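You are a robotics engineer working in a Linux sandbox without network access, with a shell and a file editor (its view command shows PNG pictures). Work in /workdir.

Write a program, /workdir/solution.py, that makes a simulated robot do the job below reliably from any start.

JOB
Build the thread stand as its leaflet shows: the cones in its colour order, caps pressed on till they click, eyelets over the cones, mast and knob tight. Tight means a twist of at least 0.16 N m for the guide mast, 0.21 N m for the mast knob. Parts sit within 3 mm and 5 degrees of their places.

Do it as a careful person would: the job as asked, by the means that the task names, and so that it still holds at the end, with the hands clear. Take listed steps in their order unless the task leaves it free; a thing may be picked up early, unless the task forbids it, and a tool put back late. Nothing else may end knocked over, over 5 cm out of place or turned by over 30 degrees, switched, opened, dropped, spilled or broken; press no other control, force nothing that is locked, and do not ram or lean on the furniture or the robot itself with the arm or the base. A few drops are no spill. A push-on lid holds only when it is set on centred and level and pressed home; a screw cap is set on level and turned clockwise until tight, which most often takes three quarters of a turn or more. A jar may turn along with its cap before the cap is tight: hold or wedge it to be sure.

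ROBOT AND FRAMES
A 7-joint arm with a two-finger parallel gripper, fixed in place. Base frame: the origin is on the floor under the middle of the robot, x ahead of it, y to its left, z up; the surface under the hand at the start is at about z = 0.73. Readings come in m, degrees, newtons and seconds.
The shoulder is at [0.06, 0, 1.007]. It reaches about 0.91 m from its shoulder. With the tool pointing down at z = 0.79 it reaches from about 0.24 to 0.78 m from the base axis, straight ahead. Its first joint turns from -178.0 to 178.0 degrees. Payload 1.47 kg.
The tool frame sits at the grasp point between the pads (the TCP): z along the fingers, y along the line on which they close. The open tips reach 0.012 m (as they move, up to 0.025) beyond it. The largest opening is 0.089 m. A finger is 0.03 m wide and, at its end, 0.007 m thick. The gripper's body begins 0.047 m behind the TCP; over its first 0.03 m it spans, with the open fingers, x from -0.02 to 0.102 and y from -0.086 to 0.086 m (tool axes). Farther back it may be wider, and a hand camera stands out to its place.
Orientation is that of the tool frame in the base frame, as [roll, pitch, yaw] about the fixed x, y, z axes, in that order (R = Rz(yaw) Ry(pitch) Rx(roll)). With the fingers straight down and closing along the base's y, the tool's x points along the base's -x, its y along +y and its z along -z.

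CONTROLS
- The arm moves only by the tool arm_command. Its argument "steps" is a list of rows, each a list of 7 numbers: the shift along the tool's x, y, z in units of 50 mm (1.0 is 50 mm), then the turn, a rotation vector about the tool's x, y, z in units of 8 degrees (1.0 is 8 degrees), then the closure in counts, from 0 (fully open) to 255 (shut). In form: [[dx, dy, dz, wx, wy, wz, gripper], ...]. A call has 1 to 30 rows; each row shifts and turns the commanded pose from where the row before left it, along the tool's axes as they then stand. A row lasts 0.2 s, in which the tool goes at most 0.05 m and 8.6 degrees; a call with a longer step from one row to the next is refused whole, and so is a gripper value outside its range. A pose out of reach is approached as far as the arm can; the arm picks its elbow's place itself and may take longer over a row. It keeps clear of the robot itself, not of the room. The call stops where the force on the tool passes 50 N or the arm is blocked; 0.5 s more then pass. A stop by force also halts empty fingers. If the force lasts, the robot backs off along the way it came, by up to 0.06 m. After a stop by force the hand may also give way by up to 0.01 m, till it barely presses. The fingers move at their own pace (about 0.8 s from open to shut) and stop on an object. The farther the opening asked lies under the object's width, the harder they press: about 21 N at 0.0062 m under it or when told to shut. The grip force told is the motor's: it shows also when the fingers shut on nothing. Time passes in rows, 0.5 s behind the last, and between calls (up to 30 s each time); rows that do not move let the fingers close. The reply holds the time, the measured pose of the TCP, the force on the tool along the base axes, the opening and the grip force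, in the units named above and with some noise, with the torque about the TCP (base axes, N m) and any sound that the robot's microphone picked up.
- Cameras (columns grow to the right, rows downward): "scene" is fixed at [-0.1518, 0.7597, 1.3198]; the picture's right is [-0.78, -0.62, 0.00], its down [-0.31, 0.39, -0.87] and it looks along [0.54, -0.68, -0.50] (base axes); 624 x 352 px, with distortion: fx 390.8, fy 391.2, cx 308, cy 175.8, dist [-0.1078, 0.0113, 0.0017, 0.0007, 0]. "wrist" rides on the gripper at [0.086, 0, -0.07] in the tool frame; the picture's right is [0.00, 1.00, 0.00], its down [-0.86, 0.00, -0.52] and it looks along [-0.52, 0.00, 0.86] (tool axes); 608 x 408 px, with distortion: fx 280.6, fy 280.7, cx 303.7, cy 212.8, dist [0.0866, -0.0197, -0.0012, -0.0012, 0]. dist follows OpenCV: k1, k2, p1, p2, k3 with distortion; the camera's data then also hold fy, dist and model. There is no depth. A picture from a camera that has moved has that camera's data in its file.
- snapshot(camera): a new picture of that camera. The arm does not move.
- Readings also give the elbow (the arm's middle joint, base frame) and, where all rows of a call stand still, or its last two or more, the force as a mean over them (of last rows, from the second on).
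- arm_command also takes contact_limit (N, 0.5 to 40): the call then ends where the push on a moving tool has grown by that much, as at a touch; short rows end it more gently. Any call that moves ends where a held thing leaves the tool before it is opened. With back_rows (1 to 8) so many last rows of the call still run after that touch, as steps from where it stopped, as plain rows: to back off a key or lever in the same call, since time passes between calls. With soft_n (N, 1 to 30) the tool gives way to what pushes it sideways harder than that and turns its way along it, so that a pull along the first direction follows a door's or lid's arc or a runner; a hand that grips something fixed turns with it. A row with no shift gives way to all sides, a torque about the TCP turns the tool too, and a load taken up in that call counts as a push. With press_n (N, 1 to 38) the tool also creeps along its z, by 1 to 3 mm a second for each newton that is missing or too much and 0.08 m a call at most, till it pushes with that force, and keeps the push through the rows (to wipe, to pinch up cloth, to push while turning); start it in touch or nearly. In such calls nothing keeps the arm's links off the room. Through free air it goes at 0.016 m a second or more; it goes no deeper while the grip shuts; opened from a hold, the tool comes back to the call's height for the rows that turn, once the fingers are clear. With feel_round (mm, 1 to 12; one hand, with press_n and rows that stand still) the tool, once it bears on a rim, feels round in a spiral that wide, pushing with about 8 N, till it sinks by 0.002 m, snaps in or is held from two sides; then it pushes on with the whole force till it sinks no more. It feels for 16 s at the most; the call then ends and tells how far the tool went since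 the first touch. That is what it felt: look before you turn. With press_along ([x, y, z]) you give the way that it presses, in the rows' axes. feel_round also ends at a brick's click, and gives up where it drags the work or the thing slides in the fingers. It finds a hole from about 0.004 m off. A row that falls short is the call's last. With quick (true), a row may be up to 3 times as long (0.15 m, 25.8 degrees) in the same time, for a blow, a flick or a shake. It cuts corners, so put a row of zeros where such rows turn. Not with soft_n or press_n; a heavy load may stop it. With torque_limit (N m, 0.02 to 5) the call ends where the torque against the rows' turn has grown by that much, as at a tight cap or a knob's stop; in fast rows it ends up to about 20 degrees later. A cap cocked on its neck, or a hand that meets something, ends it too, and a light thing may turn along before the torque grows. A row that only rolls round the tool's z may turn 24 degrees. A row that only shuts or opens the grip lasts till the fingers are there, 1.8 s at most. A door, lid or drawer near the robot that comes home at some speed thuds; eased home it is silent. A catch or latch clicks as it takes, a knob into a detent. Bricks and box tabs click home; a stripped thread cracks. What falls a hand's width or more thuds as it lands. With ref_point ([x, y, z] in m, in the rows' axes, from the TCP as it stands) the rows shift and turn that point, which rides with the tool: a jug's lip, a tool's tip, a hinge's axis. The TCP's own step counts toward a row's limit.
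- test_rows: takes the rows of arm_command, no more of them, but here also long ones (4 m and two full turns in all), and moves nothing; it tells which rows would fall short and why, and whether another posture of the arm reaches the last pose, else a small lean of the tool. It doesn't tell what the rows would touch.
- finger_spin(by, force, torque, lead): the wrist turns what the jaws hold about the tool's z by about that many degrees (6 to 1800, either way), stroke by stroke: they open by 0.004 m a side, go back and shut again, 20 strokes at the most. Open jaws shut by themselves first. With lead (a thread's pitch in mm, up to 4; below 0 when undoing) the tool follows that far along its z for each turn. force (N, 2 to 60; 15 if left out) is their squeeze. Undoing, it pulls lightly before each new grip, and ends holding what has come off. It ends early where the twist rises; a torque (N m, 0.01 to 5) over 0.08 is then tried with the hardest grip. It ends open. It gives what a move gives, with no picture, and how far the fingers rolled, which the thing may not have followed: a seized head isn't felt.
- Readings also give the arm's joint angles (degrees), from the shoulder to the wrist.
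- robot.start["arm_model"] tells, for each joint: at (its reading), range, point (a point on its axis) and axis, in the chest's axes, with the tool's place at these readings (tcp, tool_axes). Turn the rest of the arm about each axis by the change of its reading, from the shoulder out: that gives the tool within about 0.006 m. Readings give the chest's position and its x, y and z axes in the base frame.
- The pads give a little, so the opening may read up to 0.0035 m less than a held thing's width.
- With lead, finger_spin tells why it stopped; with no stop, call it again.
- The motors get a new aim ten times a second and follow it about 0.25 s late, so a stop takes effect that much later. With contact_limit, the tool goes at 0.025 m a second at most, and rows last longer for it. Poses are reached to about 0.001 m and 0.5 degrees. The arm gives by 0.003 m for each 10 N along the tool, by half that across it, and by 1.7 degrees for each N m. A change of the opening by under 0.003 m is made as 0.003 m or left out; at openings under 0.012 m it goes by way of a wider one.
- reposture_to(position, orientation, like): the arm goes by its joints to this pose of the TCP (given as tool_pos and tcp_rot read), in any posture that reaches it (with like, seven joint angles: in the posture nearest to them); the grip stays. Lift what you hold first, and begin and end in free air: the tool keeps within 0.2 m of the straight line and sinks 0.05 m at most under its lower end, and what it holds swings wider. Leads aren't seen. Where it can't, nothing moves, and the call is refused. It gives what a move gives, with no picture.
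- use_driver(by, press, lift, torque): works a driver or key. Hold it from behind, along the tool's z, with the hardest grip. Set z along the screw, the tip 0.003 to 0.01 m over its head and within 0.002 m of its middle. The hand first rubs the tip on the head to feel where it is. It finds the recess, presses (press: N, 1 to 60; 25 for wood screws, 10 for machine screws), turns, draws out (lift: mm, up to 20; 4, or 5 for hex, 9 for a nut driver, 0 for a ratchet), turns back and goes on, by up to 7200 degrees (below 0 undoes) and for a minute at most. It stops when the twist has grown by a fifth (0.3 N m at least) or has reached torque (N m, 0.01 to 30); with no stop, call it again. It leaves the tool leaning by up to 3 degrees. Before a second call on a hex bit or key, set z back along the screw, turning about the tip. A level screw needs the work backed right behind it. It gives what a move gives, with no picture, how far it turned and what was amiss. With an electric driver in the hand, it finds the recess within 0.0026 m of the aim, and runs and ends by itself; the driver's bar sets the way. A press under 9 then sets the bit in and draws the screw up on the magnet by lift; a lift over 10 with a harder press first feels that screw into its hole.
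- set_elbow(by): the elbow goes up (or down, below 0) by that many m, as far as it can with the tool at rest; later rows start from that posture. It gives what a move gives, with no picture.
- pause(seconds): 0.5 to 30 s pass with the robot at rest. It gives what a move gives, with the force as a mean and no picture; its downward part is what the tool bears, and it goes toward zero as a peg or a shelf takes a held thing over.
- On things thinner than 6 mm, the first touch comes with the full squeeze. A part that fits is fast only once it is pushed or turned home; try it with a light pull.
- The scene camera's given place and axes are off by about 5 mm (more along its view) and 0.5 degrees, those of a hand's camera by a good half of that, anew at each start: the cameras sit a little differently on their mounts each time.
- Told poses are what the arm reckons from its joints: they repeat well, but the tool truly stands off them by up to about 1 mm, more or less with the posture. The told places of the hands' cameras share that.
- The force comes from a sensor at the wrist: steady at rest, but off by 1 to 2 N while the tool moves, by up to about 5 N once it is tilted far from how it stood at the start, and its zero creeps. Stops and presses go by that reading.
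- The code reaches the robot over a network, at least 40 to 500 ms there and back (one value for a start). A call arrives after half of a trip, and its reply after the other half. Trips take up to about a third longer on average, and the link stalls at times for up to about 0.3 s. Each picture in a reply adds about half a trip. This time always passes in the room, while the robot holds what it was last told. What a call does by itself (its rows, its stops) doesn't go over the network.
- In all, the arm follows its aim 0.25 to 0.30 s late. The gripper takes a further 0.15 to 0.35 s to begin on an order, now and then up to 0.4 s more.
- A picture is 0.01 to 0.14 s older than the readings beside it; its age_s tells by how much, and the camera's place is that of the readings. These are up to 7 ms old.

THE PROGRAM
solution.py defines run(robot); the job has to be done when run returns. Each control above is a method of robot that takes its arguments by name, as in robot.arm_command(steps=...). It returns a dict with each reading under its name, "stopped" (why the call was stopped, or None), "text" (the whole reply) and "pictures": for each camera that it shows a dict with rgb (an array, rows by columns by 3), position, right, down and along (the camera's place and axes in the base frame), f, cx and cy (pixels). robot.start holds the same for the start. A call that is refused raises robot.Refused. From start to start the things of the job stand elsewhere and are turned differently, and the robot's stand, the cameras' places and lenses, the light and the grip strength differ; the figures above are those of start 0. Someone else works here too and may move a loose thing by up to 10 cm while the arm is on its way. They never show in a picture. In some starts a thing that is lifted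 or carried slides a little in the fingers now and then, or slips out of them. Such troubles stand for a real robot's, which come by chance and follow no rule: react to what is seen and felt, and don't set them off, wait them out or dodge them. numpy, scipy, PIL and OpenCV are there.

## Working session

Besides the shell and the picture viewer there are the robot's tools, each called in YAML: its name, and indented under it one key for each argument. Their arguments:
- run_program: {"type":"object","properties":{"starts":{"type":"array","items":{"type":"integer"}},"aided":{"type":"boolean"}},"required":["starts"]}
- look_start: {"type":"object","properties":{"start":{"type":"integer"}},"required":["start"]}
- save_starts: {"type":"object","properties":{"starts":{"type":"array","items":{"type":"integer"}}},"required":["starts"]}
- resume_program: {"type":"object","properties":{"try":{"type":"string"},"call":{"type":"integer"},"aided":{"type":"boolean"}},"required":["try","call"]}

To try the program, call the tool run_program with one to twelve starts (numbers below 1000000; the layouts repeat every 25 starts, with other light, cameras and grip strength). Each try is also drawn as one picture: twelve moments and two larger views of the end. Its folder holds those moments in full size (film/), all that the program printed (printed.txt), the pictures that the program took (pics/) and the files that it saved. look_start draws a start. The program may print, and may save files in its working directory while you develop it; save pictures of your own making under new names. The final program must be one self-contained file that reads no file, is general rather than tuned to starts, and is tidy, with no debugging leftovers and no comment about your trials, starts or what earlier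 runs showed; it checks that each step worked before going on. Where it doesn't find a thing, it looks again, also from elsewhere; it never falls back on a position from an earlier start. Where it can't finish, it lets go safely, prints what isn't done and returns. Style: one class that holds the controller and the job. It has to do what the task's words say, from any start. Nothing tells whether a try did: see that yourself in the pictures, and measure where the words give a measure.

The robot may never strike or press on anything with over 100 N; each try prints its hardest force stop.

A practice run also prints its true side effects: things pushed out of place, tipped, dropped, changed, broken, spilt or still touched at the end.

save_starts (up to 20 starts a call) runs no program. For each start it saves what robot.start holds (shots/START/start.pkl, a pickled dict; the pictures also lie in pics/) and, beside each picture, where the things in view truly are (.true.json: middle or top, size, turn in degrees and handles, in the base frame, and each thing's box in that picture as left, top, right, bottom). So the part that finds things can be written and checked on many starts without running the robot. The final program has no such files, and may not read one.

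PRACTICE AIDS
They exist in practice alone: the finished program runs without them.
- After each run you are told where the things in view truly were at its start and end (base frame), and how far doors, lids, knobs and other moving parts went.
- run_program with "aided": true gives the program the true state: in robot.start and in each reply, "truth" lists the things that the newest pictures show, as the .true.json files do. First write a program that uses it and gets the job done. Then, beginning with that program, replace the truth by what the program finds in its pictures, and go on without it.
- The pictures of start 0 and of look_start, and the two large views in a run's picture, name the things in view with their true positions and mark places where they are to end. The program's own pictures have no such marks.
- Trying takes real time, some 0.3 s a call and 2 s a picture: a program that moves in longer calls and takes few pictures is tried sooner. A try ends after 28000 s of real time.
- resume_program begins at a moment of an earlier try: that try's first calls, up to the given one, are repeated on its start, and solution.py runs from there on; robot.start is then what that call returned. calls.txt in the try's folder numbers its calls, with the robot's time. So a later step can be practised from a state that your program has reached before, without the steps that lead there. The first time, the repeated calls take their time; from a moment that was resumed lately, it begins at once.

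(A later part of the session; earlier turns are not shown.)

```bash
cd /workdir; cat src/b_vision.py
```

```text
# ---------------------------------------------------------------- the hand

def fingertip(opening):
    """How far the fingers reach beyond the TCP."""
    return float(np.interp(opening, [28, 54, 70, 89], [23.5, 21.5, 17.5, 11.5]))


def finger_boxes(opening):
    tip, y = fingertip(opening), opening / 2
    knee = [np.interp(opening, [0, 28, 55, 89], v) for v in ([52, 65, 76, 88], [-40, -48, -55, -71])]
    boxes = [((-15, y, tip - 41), (15, y + 7, tip)), ((-10, y + 7, tip - 41), (10, y + 14, tip - 9)),
             ((-15, y, tip - 60), (15, y + 17, tip - 41))]
    for a, b in np.linspace((y + 17, tip - 43), knee, 5)[1:]:
        boxes.append(((-7, a - 12, b - 14), (7, a, b + 2)))
    return [(np.multiply(low, (1, side, 1)), np.multiply(high, (1, side, 1)))
            for low, high in boxes for side in (-1, 1)]


HAND_BODY = np.vstack([box_points(*box) for box in (
    ((-25, -53, -70), (25, 53, -47), 8), ((-31, -53, -110), (31, 53, -70), 10), ((-38, -53, -170), (40, 53, -110), 12),
    ((74, -14, -101), (109, 14, -66), 8), ((36, -6, -125), (76, 6, -100), 10), ((-59, -20, -123), (-34, 20, -83), 10))] +
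    [lathe_points([(-310, 80), (-220, 80), (-220, 56), (-170, 56)], 17)])


def hand_points(opening):
    return np.vstack([HAND_BODY] + [box_points(low, high, 8) for low, high in finger_boxes(opening)])


# ---------------------------------------------------------------- pictures

def make_view(picture, tool, opening, mount):
    """A picture without its distortion, with the camera's pose and the pixels that the fingers leave free."""
    f, centre = picture['f'], np.array([picture['cx'], picture['cy']])
    lens = np.array([[f, 0, centre[0]], [0, picture.get('fy', f), centre[1]], [0, 0, 1]])
    ideal = np.array([[f, 0, centre[0]], [0, f, centre[1]], [0, 0, 1]])
    size = picture['rgb'].shape[1::-1]
    maps = cv2.initUndistortRectifyMap(lens, np.array(picture.get('dist', np.zeros(5)), float), None, ideal, size,
                                       cv2.CV_32FC1)
    rgb = cv2.remap(picture['rgb'].astype(np.float32), *maps, cv2.INTER_CUBIC, borderMode=cv2.BORDER_REPLICATE)
    logs = np.log(rgb[::4, ::4].reshape(-1, 3).clip(0) + 10)
    tints = logs - logs.mean(1, keepdims=True)
    greys = tints[(np.abs(tints).max(1) < 0.11) & (logs.mean(1) > 4.3)]
    if len(greys) > 300:
        rgb = (rgb + 10) * np.exp(-np.median(greys, 0)) - 10
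    axes = Rotation.from_matrix(np.array([picture['right'], picture['down'], picture['along']]).T).as_matrix()
    view = Record(rgb=rgb.clip(0, 255), f=f, centre=centre, told=(np.array(picture['position']) * 1000, axes),
                  tool=tool, layers={})
    remount(view, mount)
    view.free = ((maps[0] > 1) & (maps[0] < size[0] - 2) & (maps[1] > 1) & (maps[1] < size[1] - 2)).astype(np.uint8)
    for low, high in finger_boxes(opening):
        corners = project(view, placed(tool, box_points(low, high, 1000)))
        cv2.fillConvexPoly(view.free, cv2.convexHull(corners.astype(np.int32)), 0)
    view.free = cv2.erode(view.free, np.ones((5, 5), np.uint8), borderValue=0)
    return view


def remount(view, mount):
    view.eye, view.axes = compose(view.told, mount)


def covered(views, parts):
    """The views without the pixels that these parts cover."""
    copies = [Record(**{**vars(view), 'free': view.free.copy()}) for view in views]
    for view in copies:
        for part in parts:
            for points in np.array_split(placed(part.pose, part.shape.sparse), 12 if part.kind == 'guide' else 1):
                if ((points - view.eye) @ view.axes[:, 2]).min() > 20:
                    cv2.fillConvexPoly(view.free, cv2.convexHull(project(view, points).astype(np.int32)), 0)
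    return copies


def project(view, points):
    q = (points - view.eye) @ view.axes
    return q[..., :2] / np.maximum(q[..., 2:], 1.0) * view.f + view.centre


def on_level(view, pixels, z):
    """Where the rays through these pixels meet the height z."""
    rays = np.c_[(pixels - view.centre) / view.f, np.ones(len(pixels))] @ view.axes.T
    return view.eye + rays * ((z - view.eye[2]) / np.minimum(rays[:, 2:], -1e-3))


def sample(image, pixels, how=cv2.INTER_LINEAR):
    flat = np.clip(pixels, -9, 4000).astype(np.float32).reshape(-1, 2)
    rows = np.resize(flat, (len(flat) // 256 + 1, 256, 2))
    values = cv2.remap(image, rows, None, how).reshape(-1, *image.shape[2:])
    return values[:len(flat)].reshape(pixels.shape[:-1] + image.shape[2:])


def likeness(logs, paint):
    """How much log colours look like a paint; it falls by 1 or more at a clear edge of such a part."""
    if paint in ('white', 'steel'):
        return logs.min(-1) / 0.25
    rg, gb = logs[..., 0] - logs[..., 1], logs[..., 1] - logs[..., 2]
    if paint == 'grey':
        return -np.hypot(rg, gb) / 0.2
    a, b, least = HUES[paint]
    return np.clip((a * rg + b * gb - 1.5 * np.abs(b * rg - a * gb) - least) / 0.13, 0, 5)


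def layer(view, paint):
    """The picture's log colours and its likeness to a paint, as four channels."""
    if paint not in view.layers:
        logs = np.log(cv2.GaussianBlur(view.rgb, (0, 0), 0.6) + 10)
        view.layers = {paint: np.dstack([logs, likeness(logs, paint)]).astype(np.float32)}
    return view.layers[paint]


def contour(shape, positions, rotations, eye):
    """The edges of a shape in many poses as seen from eye: points, outward normals across the line of
    sight, the length that each stands for (0 where hidden) and their kinds."""
    eye = np.einsum('nji,nj->ni', rotations, eye - positions)[:, None]
    marks = shape.marks
    sight = unit(eye - marks[:, :3])
    across = np.cross(marks[:, 3:6], sight)
    points = np.broadcast_to(marks[:, :3], sight.shape)
    normals = unit(across) * np.sign(np.sum(across * marks[:, 6:9], -1, keepdims=True))
    facing = np.sum(sight * marks[:, 9:12], -1)
    lengths = marks[:, 12] * np.linalg.norm(across, axis=-1) * np.clip(facing * 5 - 0.5, 0, 1)
    kinds = marks[:, 13]
    if shape.profile:
        z, r, angle, sort, length, r0, z0, r1, z1 = shape.samples.T
        reach, rise = np.hypot(eye[..., 0], eye[..., 1]) + 1e-6, eye[..., 2] - z
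        graze = (r - rise * z1 / np.maximum(r1, 1e-6)) / reach
        angle = np.where(sort == WALL, angle * np.arccos(np.clip(graze, -1, 1)), angle)
        out, side = reach * np.cos(angle) - r, reach * np.sin(angle)
        below, above = r0 * out + z0 * rise > 0, r1 * out + z1 * rise > 0
        seen = np.choose(sort.astype(int), [below != above, np.abs(graze) < 1, below & above])
        nearest = -r * out / (out ** 2 + side ** 2 + 1e-6)
        rise = np.where(np.abs(rise) < 1e-6, 1e-6, rise)
        for t, radius in [((level - z) / rise, radius) for level, radius in shape.profile] + \
                [(nearest, np.interp(z + nearest * rise, *np.transpose(shape.profile), 0.2, 0.2))]:
            seen &= ((r + t * out) ** 2 + (t * side) ** 2 > (radius - 0.2) ** 2) | ((sort == CREASE) & (t < 1e-3))
        flat = np.hypot(out, rise)
        sign = np.copysign(1 / flat, rise * (r0 + r1) - out * (z0 + z1))
        shown = np.where(sort == WALL, np.abs(side), flat) / np.hypot(flat, side)
        angle = angle + np.arctan2(eye[..., 1], eye[..., 0])
        cos, sin = np.cos(angle), np.sin(angle)
        points = np.hstack([points, np.stack([r * cos, r * sin, z + 0 * cos], -1)])
        normals = np.hstack([normals, np.stack([rise * cos, rise * sin, -out], -1) * sign[..., None]])
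        lengths = np.hstack([lengths, length * shown * seen])
        kinds = np.r_[kinds, np.where(z > shape.painted, ANY, PAINT)]
    back = rotations.transpose(0, 2, 1)
    return points @ back + positions[:, None], normals @ back, lengths, kinds.astype(int)


def contrast(inner, outer, kinds):
    """How well the step between two samples of a layer fits each kind of edge, from -1 to 1."""
    step = inner - outer
    change = np.linalg.norm(step[..., :3], axis=-1) / 0.25
    ways = [step[..., 3], -step[..., 3], -step[..., :3].mean(-1) / 0.4, change, 1.5 - change / 1.5]
    return np.clip(np.choose(kinds, ways), -1, 1)


def match(shape, positions, rotations, views, gap=0.0):
    """For each pose, how much edge the pictures bear out (less what they lack), and how much is in view."""
    support, total = np.zeros(len(positions)), np.zeros(len(positions))
    for view in views:
        rows = np.nonzero(np.abs(project(view, positions + rotations @ shape.middle) - view.centre).max(1) <
                          view.centre[0] + (100 if shape.profile else 1e9))[0]
        for part in np.array_split(rows, len(rows) // 2000 + 1) if len(rows) else ():
            points, normals, lengths, kinds = contour(shape, positions[part], rotations[part], view.eye)
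            pose, mark = np.nonzero(lengths)
            points, normals = points[pose, mark], normals[pose, mark]
            least = np.maximum(gap, shape.fuzz * (kinds[mark, None] == PAINT))
            shift = normals * np.maximum((points - view.eye) @ view.axes[:, 2:] * 1.5 / view.f, least)
            inner, outer = project(view, points - shift), project(view, points + shift)
            weight = lengths[pose, mark] * sample(view.free, outer, cv2.INTER_NEAREST)
            image = layer(view, shape.paint)
            fit = contrast(sample(image, inner), sample(image, outer), kinds[mark])
            shown = np.bincount(pose, weight, len(part))
            support[part] += np.maximum(np.bincount(pose, weight * (fit - 0.35), len(part)), -0.1 * shown)
            total[part] += shown
    return support, total


def quality(shape, pose, views):
    """The share of a part's edges that the two most telling pictures show; about 0.9 at its true pose."""
    scores = sorted((match(shape, pose[0][None], pose[1][None], [view]) for view in views), key=lambda s: -s[0][0])
    support, total = np.sum([score for score in scores if score[1][0] > 20][:2] or [[[0], [0]]], 0)[:, 0]
    return float(support / total + 0.35) if total else 0.0


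def evidence(shape, pose, views):
    """How many of a part's edge points lie within about a pixel of a clear edge in the pictures."""
    edges = [measure_edges(shape, pose, view, 2, True)[2:] for view in views]
    return float(sum(np.sum(weights * np.exp(-offsets ** 2 / 1.5)) for offsets, weights in edges))


def climb(shape, pose, views, spread, frame=np.eye(3), rounds=6, count=160):
    """Random search round a pose. The spread gives shifts and turns about the axes of frame."""
    random = np.random.default_rng(0)
    middles, rotations = placed(pose, shape.middle)[None], pose[1][None]
    for k in range(rounds):
        steps = random.normal(size=(count, 6)) * spread * 0.62 ** k
        steps[0] = 0
        parents = np.arange(count) % len(middles)
        middles = middles[parents] + steps[:, :3] @ frame.T
        rotations = turned(steps[:, 3:] @ frame.T) @ rotations[parents]
        support, _ = match(shape, middles - rotations @ shape.middle, rotations, views, 2.5 * 0.7 ** k)
        best = np.argsort(-support)[:5]
        middles, rotations = middles[best], rotations[best]
    return middles[0] - rotations[0] @ shape.middle, rotations[0]


def measure_edges(shape, pose, view, reach, masked):
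    """Finds each edge to a fraction of a pixel: points, normals (pixels per mm), offsets (pixels), weights."""
    points, normals, lengths, kinds = contour(shape, pose[0][None], pose[1][None], view.eye)
    pixels = project(view, points[0])
    keep = (lengths[0] > 0) & (kinds != PLAIN) & (np.abs(pixels - view.centre) < view.centre - 8).all(1)
    if masked:
        keep &= sample(view.free, pixels, cv2.INTER_NEAREST) > 0
    points, normals, lengths, kinds, pixels = points[0, keep], normals[0, keep], lengths[0, keep], kinds[keep], pixels[keep]
    if not keep.any():
        return points, normals, lengths, lengths
    scale = view.f / ((points - view.eye) @ view.axes[:, 2])
    tangents = unit(np.cross(normals, points - view.eye))
    offsets = np.arange(-reach - 0.75, reach + 0.76, 0.25)
    steps = (offsets[:, None, None, None] * normals + np.array([-1.0, 0, 1])[:, None, None] * tangents) / scale[:, None]
    colours = sample(view.rgb, project(view, points + steps), cv2.INTER_CUBIC).mean(1).clip(0)
    logs = np.log(colours + 10)
    tones = np.dstack([logs, likeness(logs, shape.paint)])
    slope = np.linalg.norm(colours[4:] - colours[:-4], axis=-1)
    offsets = offsets[2:-2]
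    merit = slope * (0.3 + 0.7 * (contrast(tones[:-4], tones[4:], kinds) > 0)) / (1 + (offsets[:, None] / reach) ** 2)
    peaks = (slope[1:-1] >= slope[2:]) & (slope[1:-1] > slope[:-2])
    k, n = (merit[1:-1] * peaks).argmax(0) + 1, np.arange(len(points))
    a, b, c = slope[k - 1, n], slope[k, n], slope[k + 1, n]
    found = offsets[k] + 0.125 * np.clip((a - c) / np.minimum(a - 2 * b + c, -1e-6), -2, 2)
    weights = peaks[k - 1, n] * np.clip(b / 15, 0, 1) ** 2 * np.clip(lengths * scale / 4, 0, 1)
    return points, normals * scale[:, None], found, weights


def refine(shape, pose, views, slack, frame=np.eye(3), prior=None, mount=None, masked=True, reaches=(3, 2, 1.5, 1.5)):
    """Least-squares fit of a pose to the edges in the pictures. The slack tells how far it may lie off the
    prior, in shifts and turns about the axes of frame. Given the camera's mount, it fits that as well."""
    prior = prior or pose
    slack = np.r_[slack, 0.15, [4.0] * 3 + [0.5] * 3 if mount else [1e-4] * 6]
    swell = 0.0
    for reach in reaches:
        middle, rows, misses, weights = placed(pose, shape.middle), [], [], []
        for view in views:
            points, normals, found, weight = measure_edges(shape, pose, view, reach, masked)
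            rows.append(np.c_[normals @ frame, np.radians(np.cross(points - middle, normals) @ frame),
                              np.ones(len(points)), -normals @ view.axes,
                              -np.radians(np.cross(points - view.eye, normals) @ view.axes)])
            misses.append(found - swell)
            weights.append(weight)
        rows, misses, weights = np.vstack(rows), np.concatenate(misses), np.concatenate(weights)
        off = np.r_[(middle - placed(prior, shape.middle)) @ frame,
                    rotation_vector(pose[1] @ prior[1].T) @ frame, swell,
                    np.r_[mount[0], rotation_vector(mount[1])] if mount else np.zeros(6)]
        step = np.zeros(13)
        for width in (reach, reach / 2, reach / 3, reach / 4):
            trust = rows.T * weights / (1 + ((misses - rows @ step) / width) ** 2) / 0.7 ** 2
            step = np.linalg.solve(trust @ rows + np.diag(slack ** -2), trust @ misses - off / slack ** 2)
        rotation = turned(frame @ step[3:6]) @ pose[1]
        pose = middle + frame @ step[:3] - rotation @ shape.middle, rotation
        swell += step[6]
        if mount:
            mount = compose(mount, (step[7:10], turned(step[10:])))
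            for view in views:
                remount(view, mount)
    return (pose, mount) if mount else pose


def dark_dots(view, z, diameter):
    """Pixels of the round dark spots of this size at the height z."""
    logs = np.log(cv2.GaussianBlur(view.rgb.mean(2), (0, 0), 0.8) + 10)
    around = cv2.morphologyEx(logs, cv2.MORPH_CLOSE, np.ones((41, 41), np.uint8))
    count, labels, stats, pixels = cv2.connectedComponentsWithStats(((around - logs > 0.6) * view.free).astype(np.uint8))
    dots = []
    for k in range(1, count):
        if stats[k, 4] > 8:
            left, top, width, height = stats[k, :4]
            outline = on_level(view, np.argwhere(labels[top:top + height, left:left + width] == k)[:, ::-1] + [left, top], z)
            sizes = 4 * np.sqrt(np.linalg.eigvalsh(np.cov(outline[:, :2].T)).clip(0))
            if np.all(np.abs(sizes / diameter - 1) < 0.35):
                dots.append(pixels[k])
    return np.reshape(dots, (-1, 2))


def straight_lines(view, z):
    """The long straight edges in a picture, as pairs of points at the height z."""
    lines = cv2.createLineSegmentDetector().detect(view.rgb.mean(2).astype(np.uint8))[0]
    if lines is None:
        return np.zeros((0, 2, 3))
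    lines = lines.reshape(-1, 2, 2)
    lines = lines[sample(view.free, lines.mean(1), cv2.INTER_NEAREST) > 0]
    ends = on_level(view, lines.reshape(-1, 2), z).reshape(-1, 2, 3)
    return ends[np.abs(np.linalg.norm(ends[:, 1] - ends[:, 0], axis=1) - 110) < 80]


# ---------------------------------------------------------------- height maps

MAP_CELL = 2.0
MAP_CORNER = np.array([-400.0, -1000.0])
MAP_SIZE = (760, 1000)


def cells(points):
    index = np.rint((points[..., :2] - MAP_CORNER) / MAP_CELL).astype(int)
    return index[..., 0].clip(0, MAP_SIZE[0] - 1), index[..., 1].clip(0, MAP_SIZE[1] - 1)


def raised(heights, *clouds):
    """A copy of a height map with these points added."""
    heights = heights.copy()
    for points in clouds:
        np.maximum.at(heights, cells(points), points[:, 2].astype(np.float32))
    return heights


def widened(heights, reach):
    size = 2 * int(round(reach / MAP_CELL)) + 1
    return cv2.dilate(heights, cv2.getStructuringElement(cv2.MORPH_ELLIPSE, (size, size)))


def lift_needed(positions, rotations, points, heights, margins):
    """How much each pose has to rise for these points to clear a height map."""
    world = positions[:, None] + points @ rotations.transpose(0, 2, 1)
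    return (heights[cells(world)] + margins - world[..., 2]).max(1).clip(0)


def facing(axes):
    """Rotations that take z to each of these axes by the shortest way."""
    across = np.cross(UP, axes) + [1e-9, 0, 0]
    return turned(across / np.linalg.norm(across, axis=-1, keepdims=True) * angle_between(UP, axes)[..., None])


def level_axes(angles):
    return np.c_[np.cos(np.radians(angles)), np.sin(np.radians(angles)), 0 * np.asarray(angles)]


def lay_down(shape, spots, axes, ground):
    """Poses of a long part that lies over these spots along these level axes, leaning as the ground has it."""
    along = np.linspace(-0.5, 0.5, 13) * shape.length
    z, r = np.array(shape.profile).T
    under = ground[cells(spots[:, None] + along[:, None] * axes[:, None])] + np.interp(along + shape.length / 2, z, r)
    slopes = np.tan(np.radians(np.arange(-24, 25, 3)))
    heights = (under[:, None] - slopes[:, None] * along).max(2) + 1e-3 * np.abs(slopes)
    axes = unit(axes + slopes[heights.argmin(1)][:, None] * UP)
    return np.c_[spots[:, :2], heights.min(1)] - axes * shape.length / 2, facing(axes)


def resting_axes(kind, step):
    """The directions of the axis of a part that lies on its side on level ground."""
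    slope = {'seat': -0.72, **dict.fromkeys(COLOURS, -0.096)}.get(kind, 0.0)
    return unit(level_axes(np.arange(0, 360, step)) + UP * slope)


def every(middles, rotations, shape):
    """Each of these rotations with the part's middle at each of these places."""
    middles, rotations = np.repeat(middles, len(rotations), 0), np.tile(rotations, (len(middles), 1, 1))
    return middles - rotations @ shape.middle, rotations


def depth_below_middle(shape, rotation):
    return -float(((shape.sparse - shape.middle) @ rotation[2]).min())


def guesses(kind, views, spots, ground):
    """Families of poses in which a part could be resting on these spots, by what the pictures show."""
    shape = SHAPES[kind]
    masks = []
    for view in views:
        tone = layer(view, shape.paint)[..., 3]
        if shape.paint == 'white':
            pixels = project(view, spots)
            shown = sample(tone, pixels)[sample(view.free, pixels, cv2.INTER_NEAREST) > 0]
            tone = tone - (np.median(shown) if len(shown) else 0.0)
        mask = ((tone > 0.6) * view.free).astype(np.uint8)
        if kind == 'guide':
            mask[:] = 0
            for pixel in dark_dots(view, np.median(spots[:, 2]) + 32, 12.6):
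                cv2.circle(mask, np.rint(pixel).astype(int).tolist(), 3, 1, -1)
        masks.append(cv2.dilate(mask, np.ones((17, 17) if kind in COLOURS else (3, 3), np.uint8)))

    def shown(points):
        votes = sum(sample(mask, project(view, points), cv2.INTER_NEAREST).astype(int) for mask, view in zip(masks, views))
        return points[votes >= (2 if len(views) > 2 else 1)]

    if shape.paint == 'steel':
        return [every(spots + shape.middle, np.eye(3)[None], shape)]
    if kind == 'guide':
        tops = np.vstack([shown(spots + UP * lift) for lift in (20, 32)])
        return [every(tops - shape.middle, turned(np.arange(0, 360, 4)[:, None] * UP), shape)]
    standing = shown(spots + shape.middle)
    sides = facing(resting_axes(kind, 15 if kind in COLOURS else 30))
    lying = shown(spots + UP * depth_below_middle(shape, sides[0]))[::3 if shape.radius > 20 else 1]
    sideways = every(lying, sides, shape)
    if kind in COLOURS:
        sideways = lay_down(shape, np.repeat(lying, len(sides), 0), unit(sideways[1][:, :, 2] * [1, 1, 0]), ground)
    return [every(standing, np.eye(3)[None], shape), every(standing, facing(-UP[None]), shape), sideways]


def fallen_rods(kind, views, level, ground, allowed):
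    """Poses of a steel part that lies along one of the straight edges in the pictures."""
    ends = np.vstack([straight_lines(view, level) for view in views])
    ends = ends[allowed(ends.mean(1))]
    along = unit(ends[:, 1] - ends[:, 0])
    steps = np.stack(np.meshgrid(np.arange(-60, 61, 12), np.arange(-12, 13, 4)), -1).reshape(-1, 2)
    middles = (ends.mean(1)[:, None] + steps @ np.stack([along, np.cross(UP, along)], 1)).reshape(-1, 3)
    return [lay_down(SHAPES[kind], middles, np.repeat(along, len(steps), 0) * way, ground)
            for way in ((1, -1) if kind == 'mast' else (1,))]


def overlap(shape, pose, other_shape, other_pose):
    """Whether a part would run into another one."""
    core = placed(pose, np.linspace(0.1, 0.9, 3 + int(shape.length / 8))[:, None] * UP * shape.length)
    other = np.vstack([other_shape.sparse, np.linspace(0, 1, 20)[:, None] * UP * other_shape.length])
    return np.linalg.norm(placed(inverse(other_pose), core)[:, None] - other, axis=-1).min() < 6.5


def search(shape, views, families, wanted, taken, earlier=()):
    """The best matches among the guessed poses that leave room for the parts taken and for each other.
    What the earlier pictures show as well belongs to the surroundings."""
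    found, doubt = [], 6 * shape.radius + shape.length
    for positions, rotations in families:
        support, total = match(shape, positions, rotations, views, 2.5)
        support /= total + doubt
        order = np.argsort(-support)[:3000]
        if earlier:
            before, seen = match(shape, positions[order], rotations[order], earlier, 2.5)
            support[order] -= (before / (seen + 20) + 0.1).clip(0)
            order = order[np.argsort(-support[order])]
        tried = []
        for k in order[support[order] > 0][:600]:
            pose = positions[k], rotations[k]
            if len(tried) >= 2 * wanted + 3:
                break
            if any(np.linalg.norm(placed(pose, shape.middle) - middle) < 10 + shape.radius / 2 and
                   np.sum(pose[1] * rotation) > 2.4 for middle, rotation in tried):
                continue
            if not any(overlap(shape, pose, *other) for other in taken):
                tried.append((placed(pose, shape.middle), pose[1]))
                swing = min(15.0, 300 / np.ptp(shape.sparse, axis=0).max())
                lean = swing * (0.5 if abs(pose[1][2, 2]) < 0.9 or shape.length < 30 else 0.0)
                pose = climb(shape, pose, views, [3, 3, 1.5, lean, lean, swing], rounds=5, count=100)
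                grade = quality(shape, pose, views)
                if grade > 0.5 and (not earlier or quality(shape, pose, earlier) < grade - 0.2):
                    merit, shown = match(shape, pose[0][None], pose[1][None], views)
                    found.append((merit[0] / (shown[0] + doubt), pose))
    poses = []
    for _, pose in sorted(found, key=lambda item: -item[0]):
        if len(poses) < wanted and not any(overlap(shape, pose, shape, other) for other in poses):
            poses.append(pose)
    return poses


def settle(kind, pose, views, floor):
    """The exact pose of a part from close pictures. It rests flat unless leaning fits them clearly better."""
    shape, close = SHAPES[kind], CLOSE_SHAPES[kind]

    def best_fit(starts, spread, slack):
        starts = [*starts, *(climb(shape, start, views, spread, count=100) for start in starts)]
        fits = [refine(close, start, views, slack) for start in starts]
        return max(((evidence(close, fit, views), fit) for fit in fits), key=lambda item: item[0])

    def flattened(start):
        options = np.vstack([UP, -UP, resting_axes(kind, 1)])
        axis, middle = start[1][:, 2], placed(start, shape.middle)
        rest = options[np.argmax(options @ axis)]
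        rotation = turned(unit(np.cross(axis, rest)) * angle_between(axis, rest)) @ start[1]
        middle[2] = floor[cells(middle)] + depth_below_middle(shape, rotation)
        return middle - rotation @ shape.middle, rotation

    swing = min(14.0, 300 / np.ptp(shape.sparse, axis=0).max())
    free_score, free = best_fit([pose], [1.5] * 3 + [swing] * 3, [3] * 3 + [swing] * 3)
    flat_score, flat = best_fit([flattened(pose), flattened(free)], [2, 2, 0, 0, 0, swing / 2], [3, 3, 0.3, 0.05, 0.05, swing])
    uneven = np.ptp(floor[cells(placed(free, shape.sparse))]) > 3
    return free if free_score > flat_score * (1.05 if uneven else 1.25) + 1 else flat
```

```bash
cd /workdir; cat src/c_arm.py; sed -n 1,330p src/d_job.py
```

```text
# ---------------------------------------------------------------- the arm

def tool_axes(bearing, lean):
    """Orientations in which the camera looks along a bearing and the hand leans the same way."""
    return turned(np.multiply.outer(bearing, UP)) @ turned(np.multiply.outer(lean, [0.0, 1.0, 0.0])) @ TOOL_DOWN


def to_polar(positions, rotations):
    """Tool poses as radius, azimuth, height, the camera's bearing against the azimuth, and the lean (x, y)."""
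    arm = positions - SHOULDER
    swing = facing(-rotations[..., 2])
    bearing = heading(-(np.swapaxes(swing, -1, -2) @ rotations)[..., 0])
    return np.stack([np.hypot(arm[..., 0], arm[..., 1]), heading(arm), arm[..., 2], (bearing - heading(arm)) % 360,
                     *rotation_vector(swing).T[:2]], -1)


def from_polar(rows):
    radius, azimuth, height, wrist, lean_x, lean_y = rows.T
    return (SHOULDER + radius[:, None] * level_axes(azimuth) + height[:, None] * UP,
            turned(np.c_[lean_x, lean_y, 0 * lean_x]) @ tool_axes(azimuth + wrist, 0.0))


def arm_frames(arm, joints):
    """For rows of joint angles: a point on each joint's axis, these axes, and the tool's poses."""
    shift, rotation = np.zeros((len(joints), 3)), np.tile(np.eye(3), (len(joints), 1, 1))
    points, axes = [], []
    for point, axis, change in zip(arm.points, arm.axes, (joints - arm.at).T):
        points.append(shift + rotation @ point)
        axes.append(rotation @ axis)
        rotation = rotation @ turned(change[:, None] * axis)
        shift = points[-1] - rotation @ point
    return np.stack(points, 1), np.stack(axes, 1), (shift + rotation @ arm.tool[0], rotation @ arm.tool[1])


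def solve_arm(arm, positions, rotations):
    """Joint angles for tool poses with the elbow up, the joints' places, and which poses are well within reach."""
    polar = to_polar(positions, rotations)
    joints = np.array([0, 10, 0, 100, 0, 70, 180.0]) + np.outer(polar[:, 1], np.eye(7)[0]) - np.outer(polar[:, 3], np.eye(7)[6])
    for _ in range(16):
        points, axes, (tcp, tool) = arm_frames(arm, joints)
        miss = np.c_[(positions - tcp) / 300, np.radians(rotation_vector(rotations @ tool.transpose(0, 2, 1)))]
        effect = np.concatenate([np.cross(axes, tcp[:, None] - points) / 300, axes], 2)
        effect[:, 2] = 0
        step = effect @ np.linalg.solve(effect.transpose(0, 2, 1) @ effect + 1e-3 * np.eye(6), miss[..., None])
        joints += np.degrees(step[..., 0]).clip(-20, 20)
    within = ((joints > arm.ranges[:, 0] + 6) & (joints < arm.ranges[:, 1] - 6)).all(1)
    return joints, points, within & (np.abs(miss).max(1) < 0.003) & (joints[:, 3] > 38) & (joints[:, 5] > 20)


# ---------------------------------------------------------------- the fixed things

def match_base(views):
    """The base's pose from two of its holes and its outline, or None."""
    z = TABLE_Z + MAT_THICKNESS + BASE_THICKNESS
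    positions, rotations = [], []
    for view in views:
        dots = on_level(view, dark_dots(view, z, 12.2), z)
        for first, second in np.argwhere(np.abs(np.linalg.norm(dots[:, None] - dots, axis=-1) - 76) < 7):
            rotation = turned(UP * (heading(dots[first] - dots[second]) - 90))
            positions += [dots[first] - rotation @ hole for hole in HOLES[:3]]
            rotations += [rotation] * 3
    if not positions:
        return None
    positions, rotations = np.array(positions), np.array(rotations)
    best = np.argmax(match(BASE, positions, rotations, views, 2.5)[0] + match(PLATE, positions, rotations, views, 5)[0])
    pose = climb(BASE, (positions[best], rotations[best]), views, [1.5, 1.5, 4, 0, 0, 1])
    outline, shown = match(PLATE, pose[0][None], pose[1][None], views, 4)
    return pose if quality(BASE, pose, views) > 0.8 and shown[0] > 330 and outline[0] > 0.4 * shown[0] else None


def match_mat(base, views):
    """Points on the mat's top, from the four edges round the base."""
    centre, distances, reaches = np.array([-55, 0, -BASE_THICKNESS]), np.arange(100, 520.0), []
    for rotation in spun(base, [0, 90, 180, 270])[1]:
        support, _ = match(MAT_EDGE, placed(base, centre) + distances[:, None] * rotation[:, 0],
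                           np.tile(rotation, (len(distances), 1, 1)), views)
        reaches.append(distances[np.convolve(support, [1, 2, 3, 2, 1], 'same').argmax()])
    return placed(base, box_points(centre - [*reaches[2:], 0], centre + [*reaches[:2], 0], 1.4))


def match_leaflet(base, views):
    grid = np.stack(np.meshgrid(np.arange(80, 240, 8), np.arange(-160, 161, 10), np.arange(-24, 25, 3)), -1).reshape(-1, 3)
    positions = placed(base, np.c_[grid[:, :2], np.full(len(grid), -BASE_THICKNESS - MAT_THICKNESS)])
    rotations = turned(grid[:, 2:] * UP) @ base[1]
    best = match(LEAFLET, positions, rotations, views, 5)[0].argmax()
    return climb(LEAFLET, (positions[best], rotations[best]), views, [5, 5, 0, 0, 0, 2])


def read_colours(leaflet, view):
    """The cones' colours from left to right in the leaflet's picture, or None where it is not plain to see."""
    pixels = project(view, placed(leaflet, LEAFLET_CONES))
    free = sample(view.free, pixels, cv2.INTER_NEAREST) > 0
    sideways = {colour: LEAFLET_CONES[free & (sample(layer(view, colour)[..., 3], pixels) > 1.5), 1] for colour in COLOURS}
    if min(len(ys) for ys in sideways.values()) < 40:
        return None
    order = sorted(COLOURS, key=lambda colour: -np.median(sideways[colour]))
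    return order if np.all(np.abs(np.diff([np.median(sideways[colour]) for colour in order]) + 19) < 7) else None


# ---------------------------------------------------------------- the controller and the job

# Where the survey looks, in the base's frame: x, y, the camera's bearing, the hand's lean.
SURVEY = ((-80, -20, -90, 0), (-60, -170, -90, 10), (37, -300, 180, 15), (37, 0, 180, 15), (37, 300, 180, 15),
          (-60, 200, 90, 10))
SEARCH_ORDER = (*COLOURS, 'cap', 'knob', 'guide', 'mast', 'seat', 'pin')
BEARINGS = np.arange(0, 360, 10.0)
# Ways to take a part, from the safest down: the hand's clearance, how much wider than the part it opens, the least
# bite, and how far off centre and askew the grip may be.
ROOMY = Record(clearance=4, spare=17, bite=2, offsets=[0.0], rolls=[0.0])
NARROW = altered(ROOMY, clearance=2, spare=10)
CRAMPED = Record(clearance=1, spare=8, bite=-1, offsets=[0.0, -10, 10], rolls=[0.0, -13, 13])
WORKSPACE = 630.0  # The hand stays this near the base to either side: a wall may stand at the table's end.


class ThreadStandBuilder:
    """Moves the arm, keeps a model of the table, and builds the stand. A step that goes wrong raises RuntimeError."""

    def __init__(self, robot):
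        self.robot = robot
        self.troubles = RuntimeError, robot.Refused
        model = robot.start['arm_model']
        chest = np.array(robot.start['chest position']) * 1000, np.array(robot.start['chest axes']).T
        self.arm = Record(at=np.array(model['at']), ranges=np.array(model['range']),
                          points=placed(chest, np.array(model['point']) * 1000), axes=unit(np.array(model['axis']) @ chest[1].T),
                          tool=compose(chest, (np.array(model['tcp']) * 1000, np.array(model['tool_axes']).T)))
        self.read(robot.start)
        self.closure = 0
        self.clicked = False
        self.mount = np.zeros(3), np.eye(3)
        self.base = self.leaflet = self.mat = self.held = None
        self.floor = self.ground = np.full(MAP_SIZE, TABLE_Z + 280, np.float32)
        self.parts = [Record(kind=kind, shape=SHAPES[kind], handling=HANDLING[kind], pose=None, fitted=False)
                      for kind in SEARCH_ORDER for _ in range(4 if kind in ('cap', 'seat', 'pin') else 1)]
        self.missed = []
        self.failed_picks = []
        self.first_views = []

    # ------------------------------------------------------------ moving

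    def read(self, reply):
        self.tool = np.array(reply['tool_pos']) * 1000, Rotation.from_euler('xyz', reply['tcp_rot'], degrees=True).as_matrix()
        self.force = np.array(reply.get('mean force', reply['contact_force']))
        self.opening = reply['opening'] * 1000
        self.joints = np.array(reply['joint angles'])
        self.stopped = reply['stopped'] or ''
        self.report = reply['text']

    def send(self, steps, **limits):
        """Runs rows of (shift, turn) in the tool's axes. Tells whether one of the limits ended them."""
        rows = [[*(np.asarray(step, float) / [50, 50, 50, 8, 8, 8]).tolist(), self.closure] for step in steps]
        for first in range(0, len(rows), 30):
            self.read(self.robot.arm_command(steps=rows[first:first + 30], **limits))
            self.clicked |= 'snap' in self.report
            if self.stopped:
                break
        if self.held and (self.opening < 4 or 'left the tool' in self.stopped):
            part, self.held = self.held, None
            part.pose = compose(self.tool, part.grasp)
            raise RuntimeError(f'the {part.kind} slipped out of the fingers')
        if self.stopped and not limits:
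            raise RuntimeError(f'the arm was stopped: {self.stopped}')
        return bool(self.stopped)

    def set_opening(self, opening):
        self.closure = int(np.clip(round((88.9 - opening) / 0.349), 0, 255))

    def grip(self, opening):
        self.set_opening(opening)
        self.send([np.zeros(6)])

    def shift(self, vector, step=10.0, **limits):
        count = int(np.linalg.norm(vector) / step) + 1
        return self.send([np.r_[vector @ self.tool[1] / count, 0, 0, 0]] * count, **limits)

    def wrist(self):
        """The camera's bearing against the azimuth, counted as the last joint has it."""
        joint = 180 - self.joints[6]
        return joint + wrapped(to_polar(*self.tool)[3] - joint)

    def route(self, goal):
        """The arc round the robot from the tool to a pose, as rows of polar poses."""
        start, end = to_polar(*self.tool), to_polar(*goal)
        start[3] = self.wrist()
        if abs(wrapped(end[3] - start[3])) < 8:
            end[3] = start[3] + wrapped(end[3] - start[3])
        return np.linspace(start, end, 70)

    def follow(self, route, step, **limits):
        """Goes along a route, easing in and out."""
        def steps(rows):
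            positions, rotations = from_polar(rows)
            return np.c_[np.einsum('ni,nij->nj', np.diff(positions, axis=0), rotations[:-1]),
                         rotation_vector(rotations[:-1].transpose(0, 2, 1) @ rotations[1:])]

        way = np.r_[0, np.cumsum((np.linalg.norm(steps(route).reshape(-1, 2, 3), axis=2) / [step, 7.5]).max(1) + 1e-6)]
        count = int(way[-1]) + 1
        marks = np.cumsum(np.r_[0, 0.5, np.ones(count - 1), 0.5] if count > 1 else [0, 1]) / count * way[-1]
        return self.send(steps(np.transpose([np.interp(marks, way, column) for column in route.T])), **limits)

    def glide(self, goal, step=25.0, **limits):
        return self.follow(self.route(goal), step, **limits)

    def clear_route(self, goal):
        """The lowest route that passes over everything and is within reach. It may begin and end above the poses."""
        widest = max(self.opening, 88.9 - 0.349 * self.closure)
        points = np.vstack([hand_points(widest), box_points((-15, -widest / 2, 23), (15, widest / 2, 24), 8)])
        if self.held:
            points = np.vstack([points, placed(self.held.grasp, self.held.shape.sparse)])
        heights, options = widened(np.maximum(self.heights(), self.base[0][2] + 5), 14), []
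        for bow in (0, -50, -100, -160, 50):
            route = self.route(goal)
            route[:, 0] += bow * np.sin(np.linspace(0, np.pi, len(route)))
            positions, rotations = from_polar(route)
            need = route[:, 2] + lift_needed(positions, rotations, points, heights, 16)
            way = np.r_[0, np.cumsum(np.linalg.norm(np.diff(positions + rotations @ CAMERA, axis=0), axis=1))]
            route[:, 2] = (need - 1.5 * (np.abs(way - way[:, None]) - 20).clip(0)).max(1)
            short = ~solve_arm(self.arm, *from_polar(route[::4]))[2] | (route[::4, 0] < 270)
            options.append((route[:, 2].mean() + route[:, 2].max() + abs(bow) / 3 + 30 * short.sum(), route))
        return min(options, key=lambda option: option[0])[1]

    def is_over(self, pose):
        """Whether the hand has only to go up or down to reach a pose, but for a little."""
        return (np.linalg.norm((self.tool[0] - pose[0])[:2]) < 10 and np.sum(self.tool[1] * pose[1]) > 2.85 and
                abs(np.ptp(self.route(pose)[:, 3])) < 90)

    def travel(self, goal):
        """Goes up as far as the things on the way ask, across, and down to a pose."""
        for _ in range(4):
            if not self.is_over(goal):
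                route = self.clear_route(goal)
                if route[0, 2] > self.tool[0][2] + 3:
                    self.shift(UP * (route[0, 2] - self.tool[0][2]), 30)
                    route += np.outer(np.linspace(1, 0, len(route)) ** 4, self.route(goal)[0] - route[0])
                self.follow(route, 40)
            if self.is_over(goal):
                if np.linalg.norm(self.tool[0] - goal[0]) > 2 or np.sum(self.tool[1] * goal[1]) < 2.999:
                    self.glide(goal)
                return
        raise RuntimeError('the arm fell short of a pose')

    def unwind(self):
        """Brings the elbow back over the arm, high above the table."""
        self.shift(UP * max(1090 - self.tool[0][2], 0), 30)
        azimuth = to_polar(*self.tool)[1]
        wrist = np.clip(self.wrist(), 70, 290)
        position = SHOULDER + 450 * level_axes([azimuth])[0] + 1100 * UP
        self.read(self.robot.reposture_to(position=(position / 1000).tolist(),
                                          orientation=[180.0, 0.0, float(wrapped(azimuth + wrist + 180))],
                                          like=[float(azimuth), 0, 0, 100, 0, 80, float(180 - wrist)]))

    # ------------------------------------------------------------ room and reach

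    def heights(self, without=None):
        """The height map of all that stands on the table."""
        return raised(self.ground, *(placed(part.pose, part.shape.dense) for part in self.parts
                                     if part.pose and part is not without and part is not self.held))

    def rate(self, positions, rotations, opening, maps):
        """For tool poses: how much higher the hand has to be, and a cost that is infinite out of reach."""
        points = hand_points(opening)
        margins = np.clip((fingertip(opening) - points[:, 2]) / 8, 2, 7)
        lifts = lift_needed(positions, rotations, points, maps.near, margins)
        positions = positions + lifts[:, None] * UP
        world = positions[:, None] + points @ rotations.transpose(0, 2, 1)
        index = cells(world)
        crowding = sum(np.sqrt((wide[index] + 1 > world[..., 2]).sum(1)) * weight for wide, weight in zip(maps.wide, (1.0, 0.4)))
        joints, places, reached = solve_arm(self.arm, positions, rotations)
        forearm = places[:, 3:4] + np.linspace(0, 1, 12)[:, None] * (places[:, 4:5] - places[:, 3:4])
        reached &= (forearm[..., 2] - 65 > maps.arm[cells(forearm)]).all(1)
        reached &= np.linalg.norm((world - SHOULDER)[..., :2], axis=-1).min(1) > 125
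        reached &= np.abs((world - self.base[0]) @ self.base[1][:, 1]).max(1) < WORKSPACE
        strain = (np.abs(joints[:, 6]) - 140).clip(0) / 5 + (35 - joints[:, 5]).clip(0) / 5 + (62 - joints[:, 3]).clip(0) / 3
        return lifts, np.where(reached, crowding + strain, np.inf)

    def maps(self, heights, others=None, reach=4):
        """Height maps widened for the hand's least and its comfortable clearance, and for the forearm's."""
        others = heights if others is None else others
        return Record(near=widened(heights, reach), wide=[widened(others, 8), widened(others, 14)],
                      arm=cv2.dilate(heights, np.ones((55, 55), np.uint8)))

    def upright_at(self, point, opening):
        """The best pose with the fingers straight down and the TCP over this point."""
        positions, rotations = np.tile(point, (len(BEARINGS), 1)), tool_axes(BEARINGS, 0.0)
        lifts, costs = self.rate(positions, rotations, opening, self.maps(self.heights()))
        return point, rotations[np.argmin(costs + lifts + np.abs(to_polar(positions, rotations)[:, 3] - self.wrist()) / 90)]

    # ------------------------------------------------------------ looking

    def snap(self):
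        return make_view(self.robot.snapshot(camera='wrist')['pictures']['wrist'], self.tool, self.opening, self.mount)

    def look_at(self, point, distance, bearing, lean=0.0, subject=None):
        """Takes a picture of a point, as nearly from the wanted side as room and reach allow."""
        turns, tips = (grid.ravel() for grid in np.meshgrid(np.arange(-180, 180, 15.0), [0, 15, -15, 30, -30]))
        rotations = tool_axes(bearing + turns, lean + tips)
        eyes = point - rotations @ unit(np.array([-0.36, 0, 1])) * distance
        positions = eyes - rotations @ CAMERA
        heights = self.heights(subject)
        lifts, costs = self.rate(positions, rotations, 89, self.maps(self.heights() + 16, reach=14))
        sight = point + np.linspace(0.12, 0.9, 60)[:, None] * (eyes + lifts[:, None] * UP - point)[:, None]
        hidden = (widened(heights, 8)[cells(sight)] > sight[..., 2]).any(1)
        costs += np.abs(turns) / 15 + np.abs(tips) / 8 + lifts / 12 + 8 * hidden
        best = np.argmin(costs)
        if np.isinf(costs[best]):
            return self.look_at(point + unit((SHOULDER - point) * [1, 1, 0]) * 60, distance, bearing, lean, subject)
        self.set_opening(89)
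        self.travel((positions[best] + UP * lifts[best], rotations[best]))
        return self.snap()

    def look_round(self, point, distance, count, subject=None):
        """Pictures of a point from several sides, beginning at the side that the wrist is nearest to."""
        wrists = np.linspace(75, 285, 3)[:count]
        wrists = wrists if self.wrist() < 180 else 360 - wrists
        return [self.look_at(point, distance, heading(point - SHOULDER) + wrist, 0, subject) for wrist in wrists]

    def find_base(self):
        """Looks round from where the hand is, since the room beyond the table is not known."""
        view = make_view(self.robot.start['pictures']['wrist'], self.tool, self.opening, self.mount)
        self.unwind()
        azimuth = to_polar(*self.tool)[1]
        for swing, wrist in ((0, 270), (0, 180), (0, 90), (12, 60), (12, 300), (-12, 300), (-12, 60), (0, 120), (0, 240)):
            self.base = match_base([view])
            if self.base:
                return
            self.glide([axis[0] for axis in from_polar(np.array([[460, azimuth + swing, 1090, wrist, 0, 0]]))], 40)
            view = self.snap()
        raise RuntimeError('the base is not in sight')

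    def survey(self):
        bearing = heading(self.base[1][:, 0])
        places = SURVEY if self.wrist() > 180 else SURVEY[::-1]
        return [self.look_at(placed(self.base, (x, y, -BASE_THICKNESS)), 430, bearing + turn, lean) for x, y, turn, lean in places]

    def calibrate(self, views, rise):
        """Fits the camera's mount and the base's pose to the base's holes; its height may be off by about rise."""
        self.base, self.mount = refine(BASE, self.base, views, [20, 20, rise, 0.01, 0.01, 5], mount=self.mount,
                                       reaches=(8, 6, 4, 3, 2, 1.5, 1.5))
        if quality(BASE, self.base, views) < 0.8:
            raise RuntimeError('the holes of the base do not agree between the pictures')

    def chart(self, stands=()):
        """Draws the height maps of what parts can lie on, and of all that stays where it is."""
        table = np.full(MAP_SIZE, self.base[0][2] - BASE_THICKNESS - MAT_THICKNESS, np.float32)
        level = self.base[0][2] - BASE_THICKNESS
        self.mat[:, 2] = level
        clouds = {kind: [placed((np.r_[pose[0][:2], level], pose[1]), STANDS[kind]) for other, pose in stands if other == kind]
                  for kind in STANDS}
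        self.floor = raised(table, self.mat, placed(self.base, PLATE.dense), *clouds['guide'])
        self.ground = raised(self.floor, placed(self.leaflet, LEAFLET.dense), *clouds['pin'], *clouds['mast'])

    def feel_base(self):
        """Takes the base's height from a touch with the shut fingers."""
        self.set_opening(0)
        self.travel(self.upright_at(placed(self.base, (12, 0, fingertip(0) + 18)), 0))
        if not self.shift(-UP * 32, 2.5, contact_limit=3):
            raise RuntimeError('the fingers did not touch the base')
        self.base[0][2] = self.tool[0][2] - fingertip(0)
        self.shift(UP * 20)

    def explore(self):
        """Finds the base, the surroundings and the parts, and returns the cones' order."""
        self.find_base()
        self.base[0][2] = TABLE_Z + MAT_THICKNESS + BASE_THICKNESS
        views = self.survey()
        self.calibrate(views, 1.0)
        self.mat, self.leaflet = match_mat(self.base, views), match_leaflet(self.base, views)
        self.chart()
        self.locate(views)
        bearing = heading(self.base[1][:, 0])
        turns = (60, -70) if self.wrist() < 180 else (-70, 60)
        close = [self.look_at(self.base[0], 200, bearing + turns[0], -20)]
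        self.feel_base()
        close.append(self.look_at(self.base[0], 200, bearing + turns[1], -20))
        self.calibrate(views + close, 0.1)
        self.first_views = views
        for part in self.parts:
            if part.pose:
                part.pose = refine(part.shape, part.pose, views, [3, 3, 1, 0.5, 0.5, 1])
        self.chart([(part.kind, part.pose if part.kind == 'guide' else (part.pose[0], self.base[1]))
                    for part in self.parts if part.pose and part.kind in STANDS])
        return self.read_leaflet(views + close)

    def read_leaflet(self, views):
        for turn in (None, 35, -35, 60, -60):
            if turn is not None:
                patch = placed(self.leaflet, LEAFLET_CONES.mean(0))
                views = [self.look_at(patch, 280, heading(self.leaflet[1][:, 0]) + turn, -15)]
            orders = [order for order in (read_colours(self.leaflet, view) for view in views) if order]
            if orders and orders.count(orders[0]) == len(orders):
                return orders[0]
        raise RuntimeError('the leaflet could not be read')

    def spots(self, centre, reach, step):
        """Places round a centre where a part could rest."""
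        offsets = np.arange(-reach, reach + 1, step)
        spots = centre + np.stack(np.meshgrid(offsets, offsets, 0), -1).reshape(-1, 3)
        spots = spots[self.on_table(spots)]
        spots[:, 2] = self.floor[cells(spots)]
        return spots

    def on_table(self, points):
        local = placed(inverse(self.base), points)
        return (np.abs(local[:, 0] + 10) < 235) & (np.abs(local[:, 1]) < 560) & (self.ground[cells(points)] < self.base[0][2] + 8)

    def locate(self, views, centre=None, reach=620):
        """Searches the pictures for the parts that are missing."""
        centre = self.base[0] if centre is None else centre
        spots = self.spots(centre, reach, 4.0)
        for kind in SEARCH_ORDER:
            missing = [part for part in self.parts if part.kind == kind and not part.pose]
            if not missing or not len(spots):
                continue
            shape = SHAPES[kind]
            taken = [(part.shape, part.pose) for part in self.parts if part.pose] + self.mirages(shape)
            seen = covered(views, [part for part in self.parts if part.pose and part.kind in COLOURS and shape.paint != 'white'])
            poses = search(shape, seen, guesses(kind, seen, spots, self.ground), len(missing), taken)
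            if shape.paint == 'steel' and self.first_views:
                rods = fallen_rods(kind, seen, self.base[0][2] - BASE_THICKNESS + 6, self.ground,
                                   lambda points: self.on_table(points) & (np.abs(points - centre).max(1) < reach + 50))
                poses += search(shape, seen, rods, len(missing), taken, self.first_views)
                poses.sort(key=lambda pose: -quality(shape, pose, seen))
            for part, pose in zip(missing, poses):
                part.pose = pose

    def mirages(self, shape):
        """The poses at which a part was looked for in vain more than once."""
        poses = [pose for other, pose in self.missed if other is shape]
```

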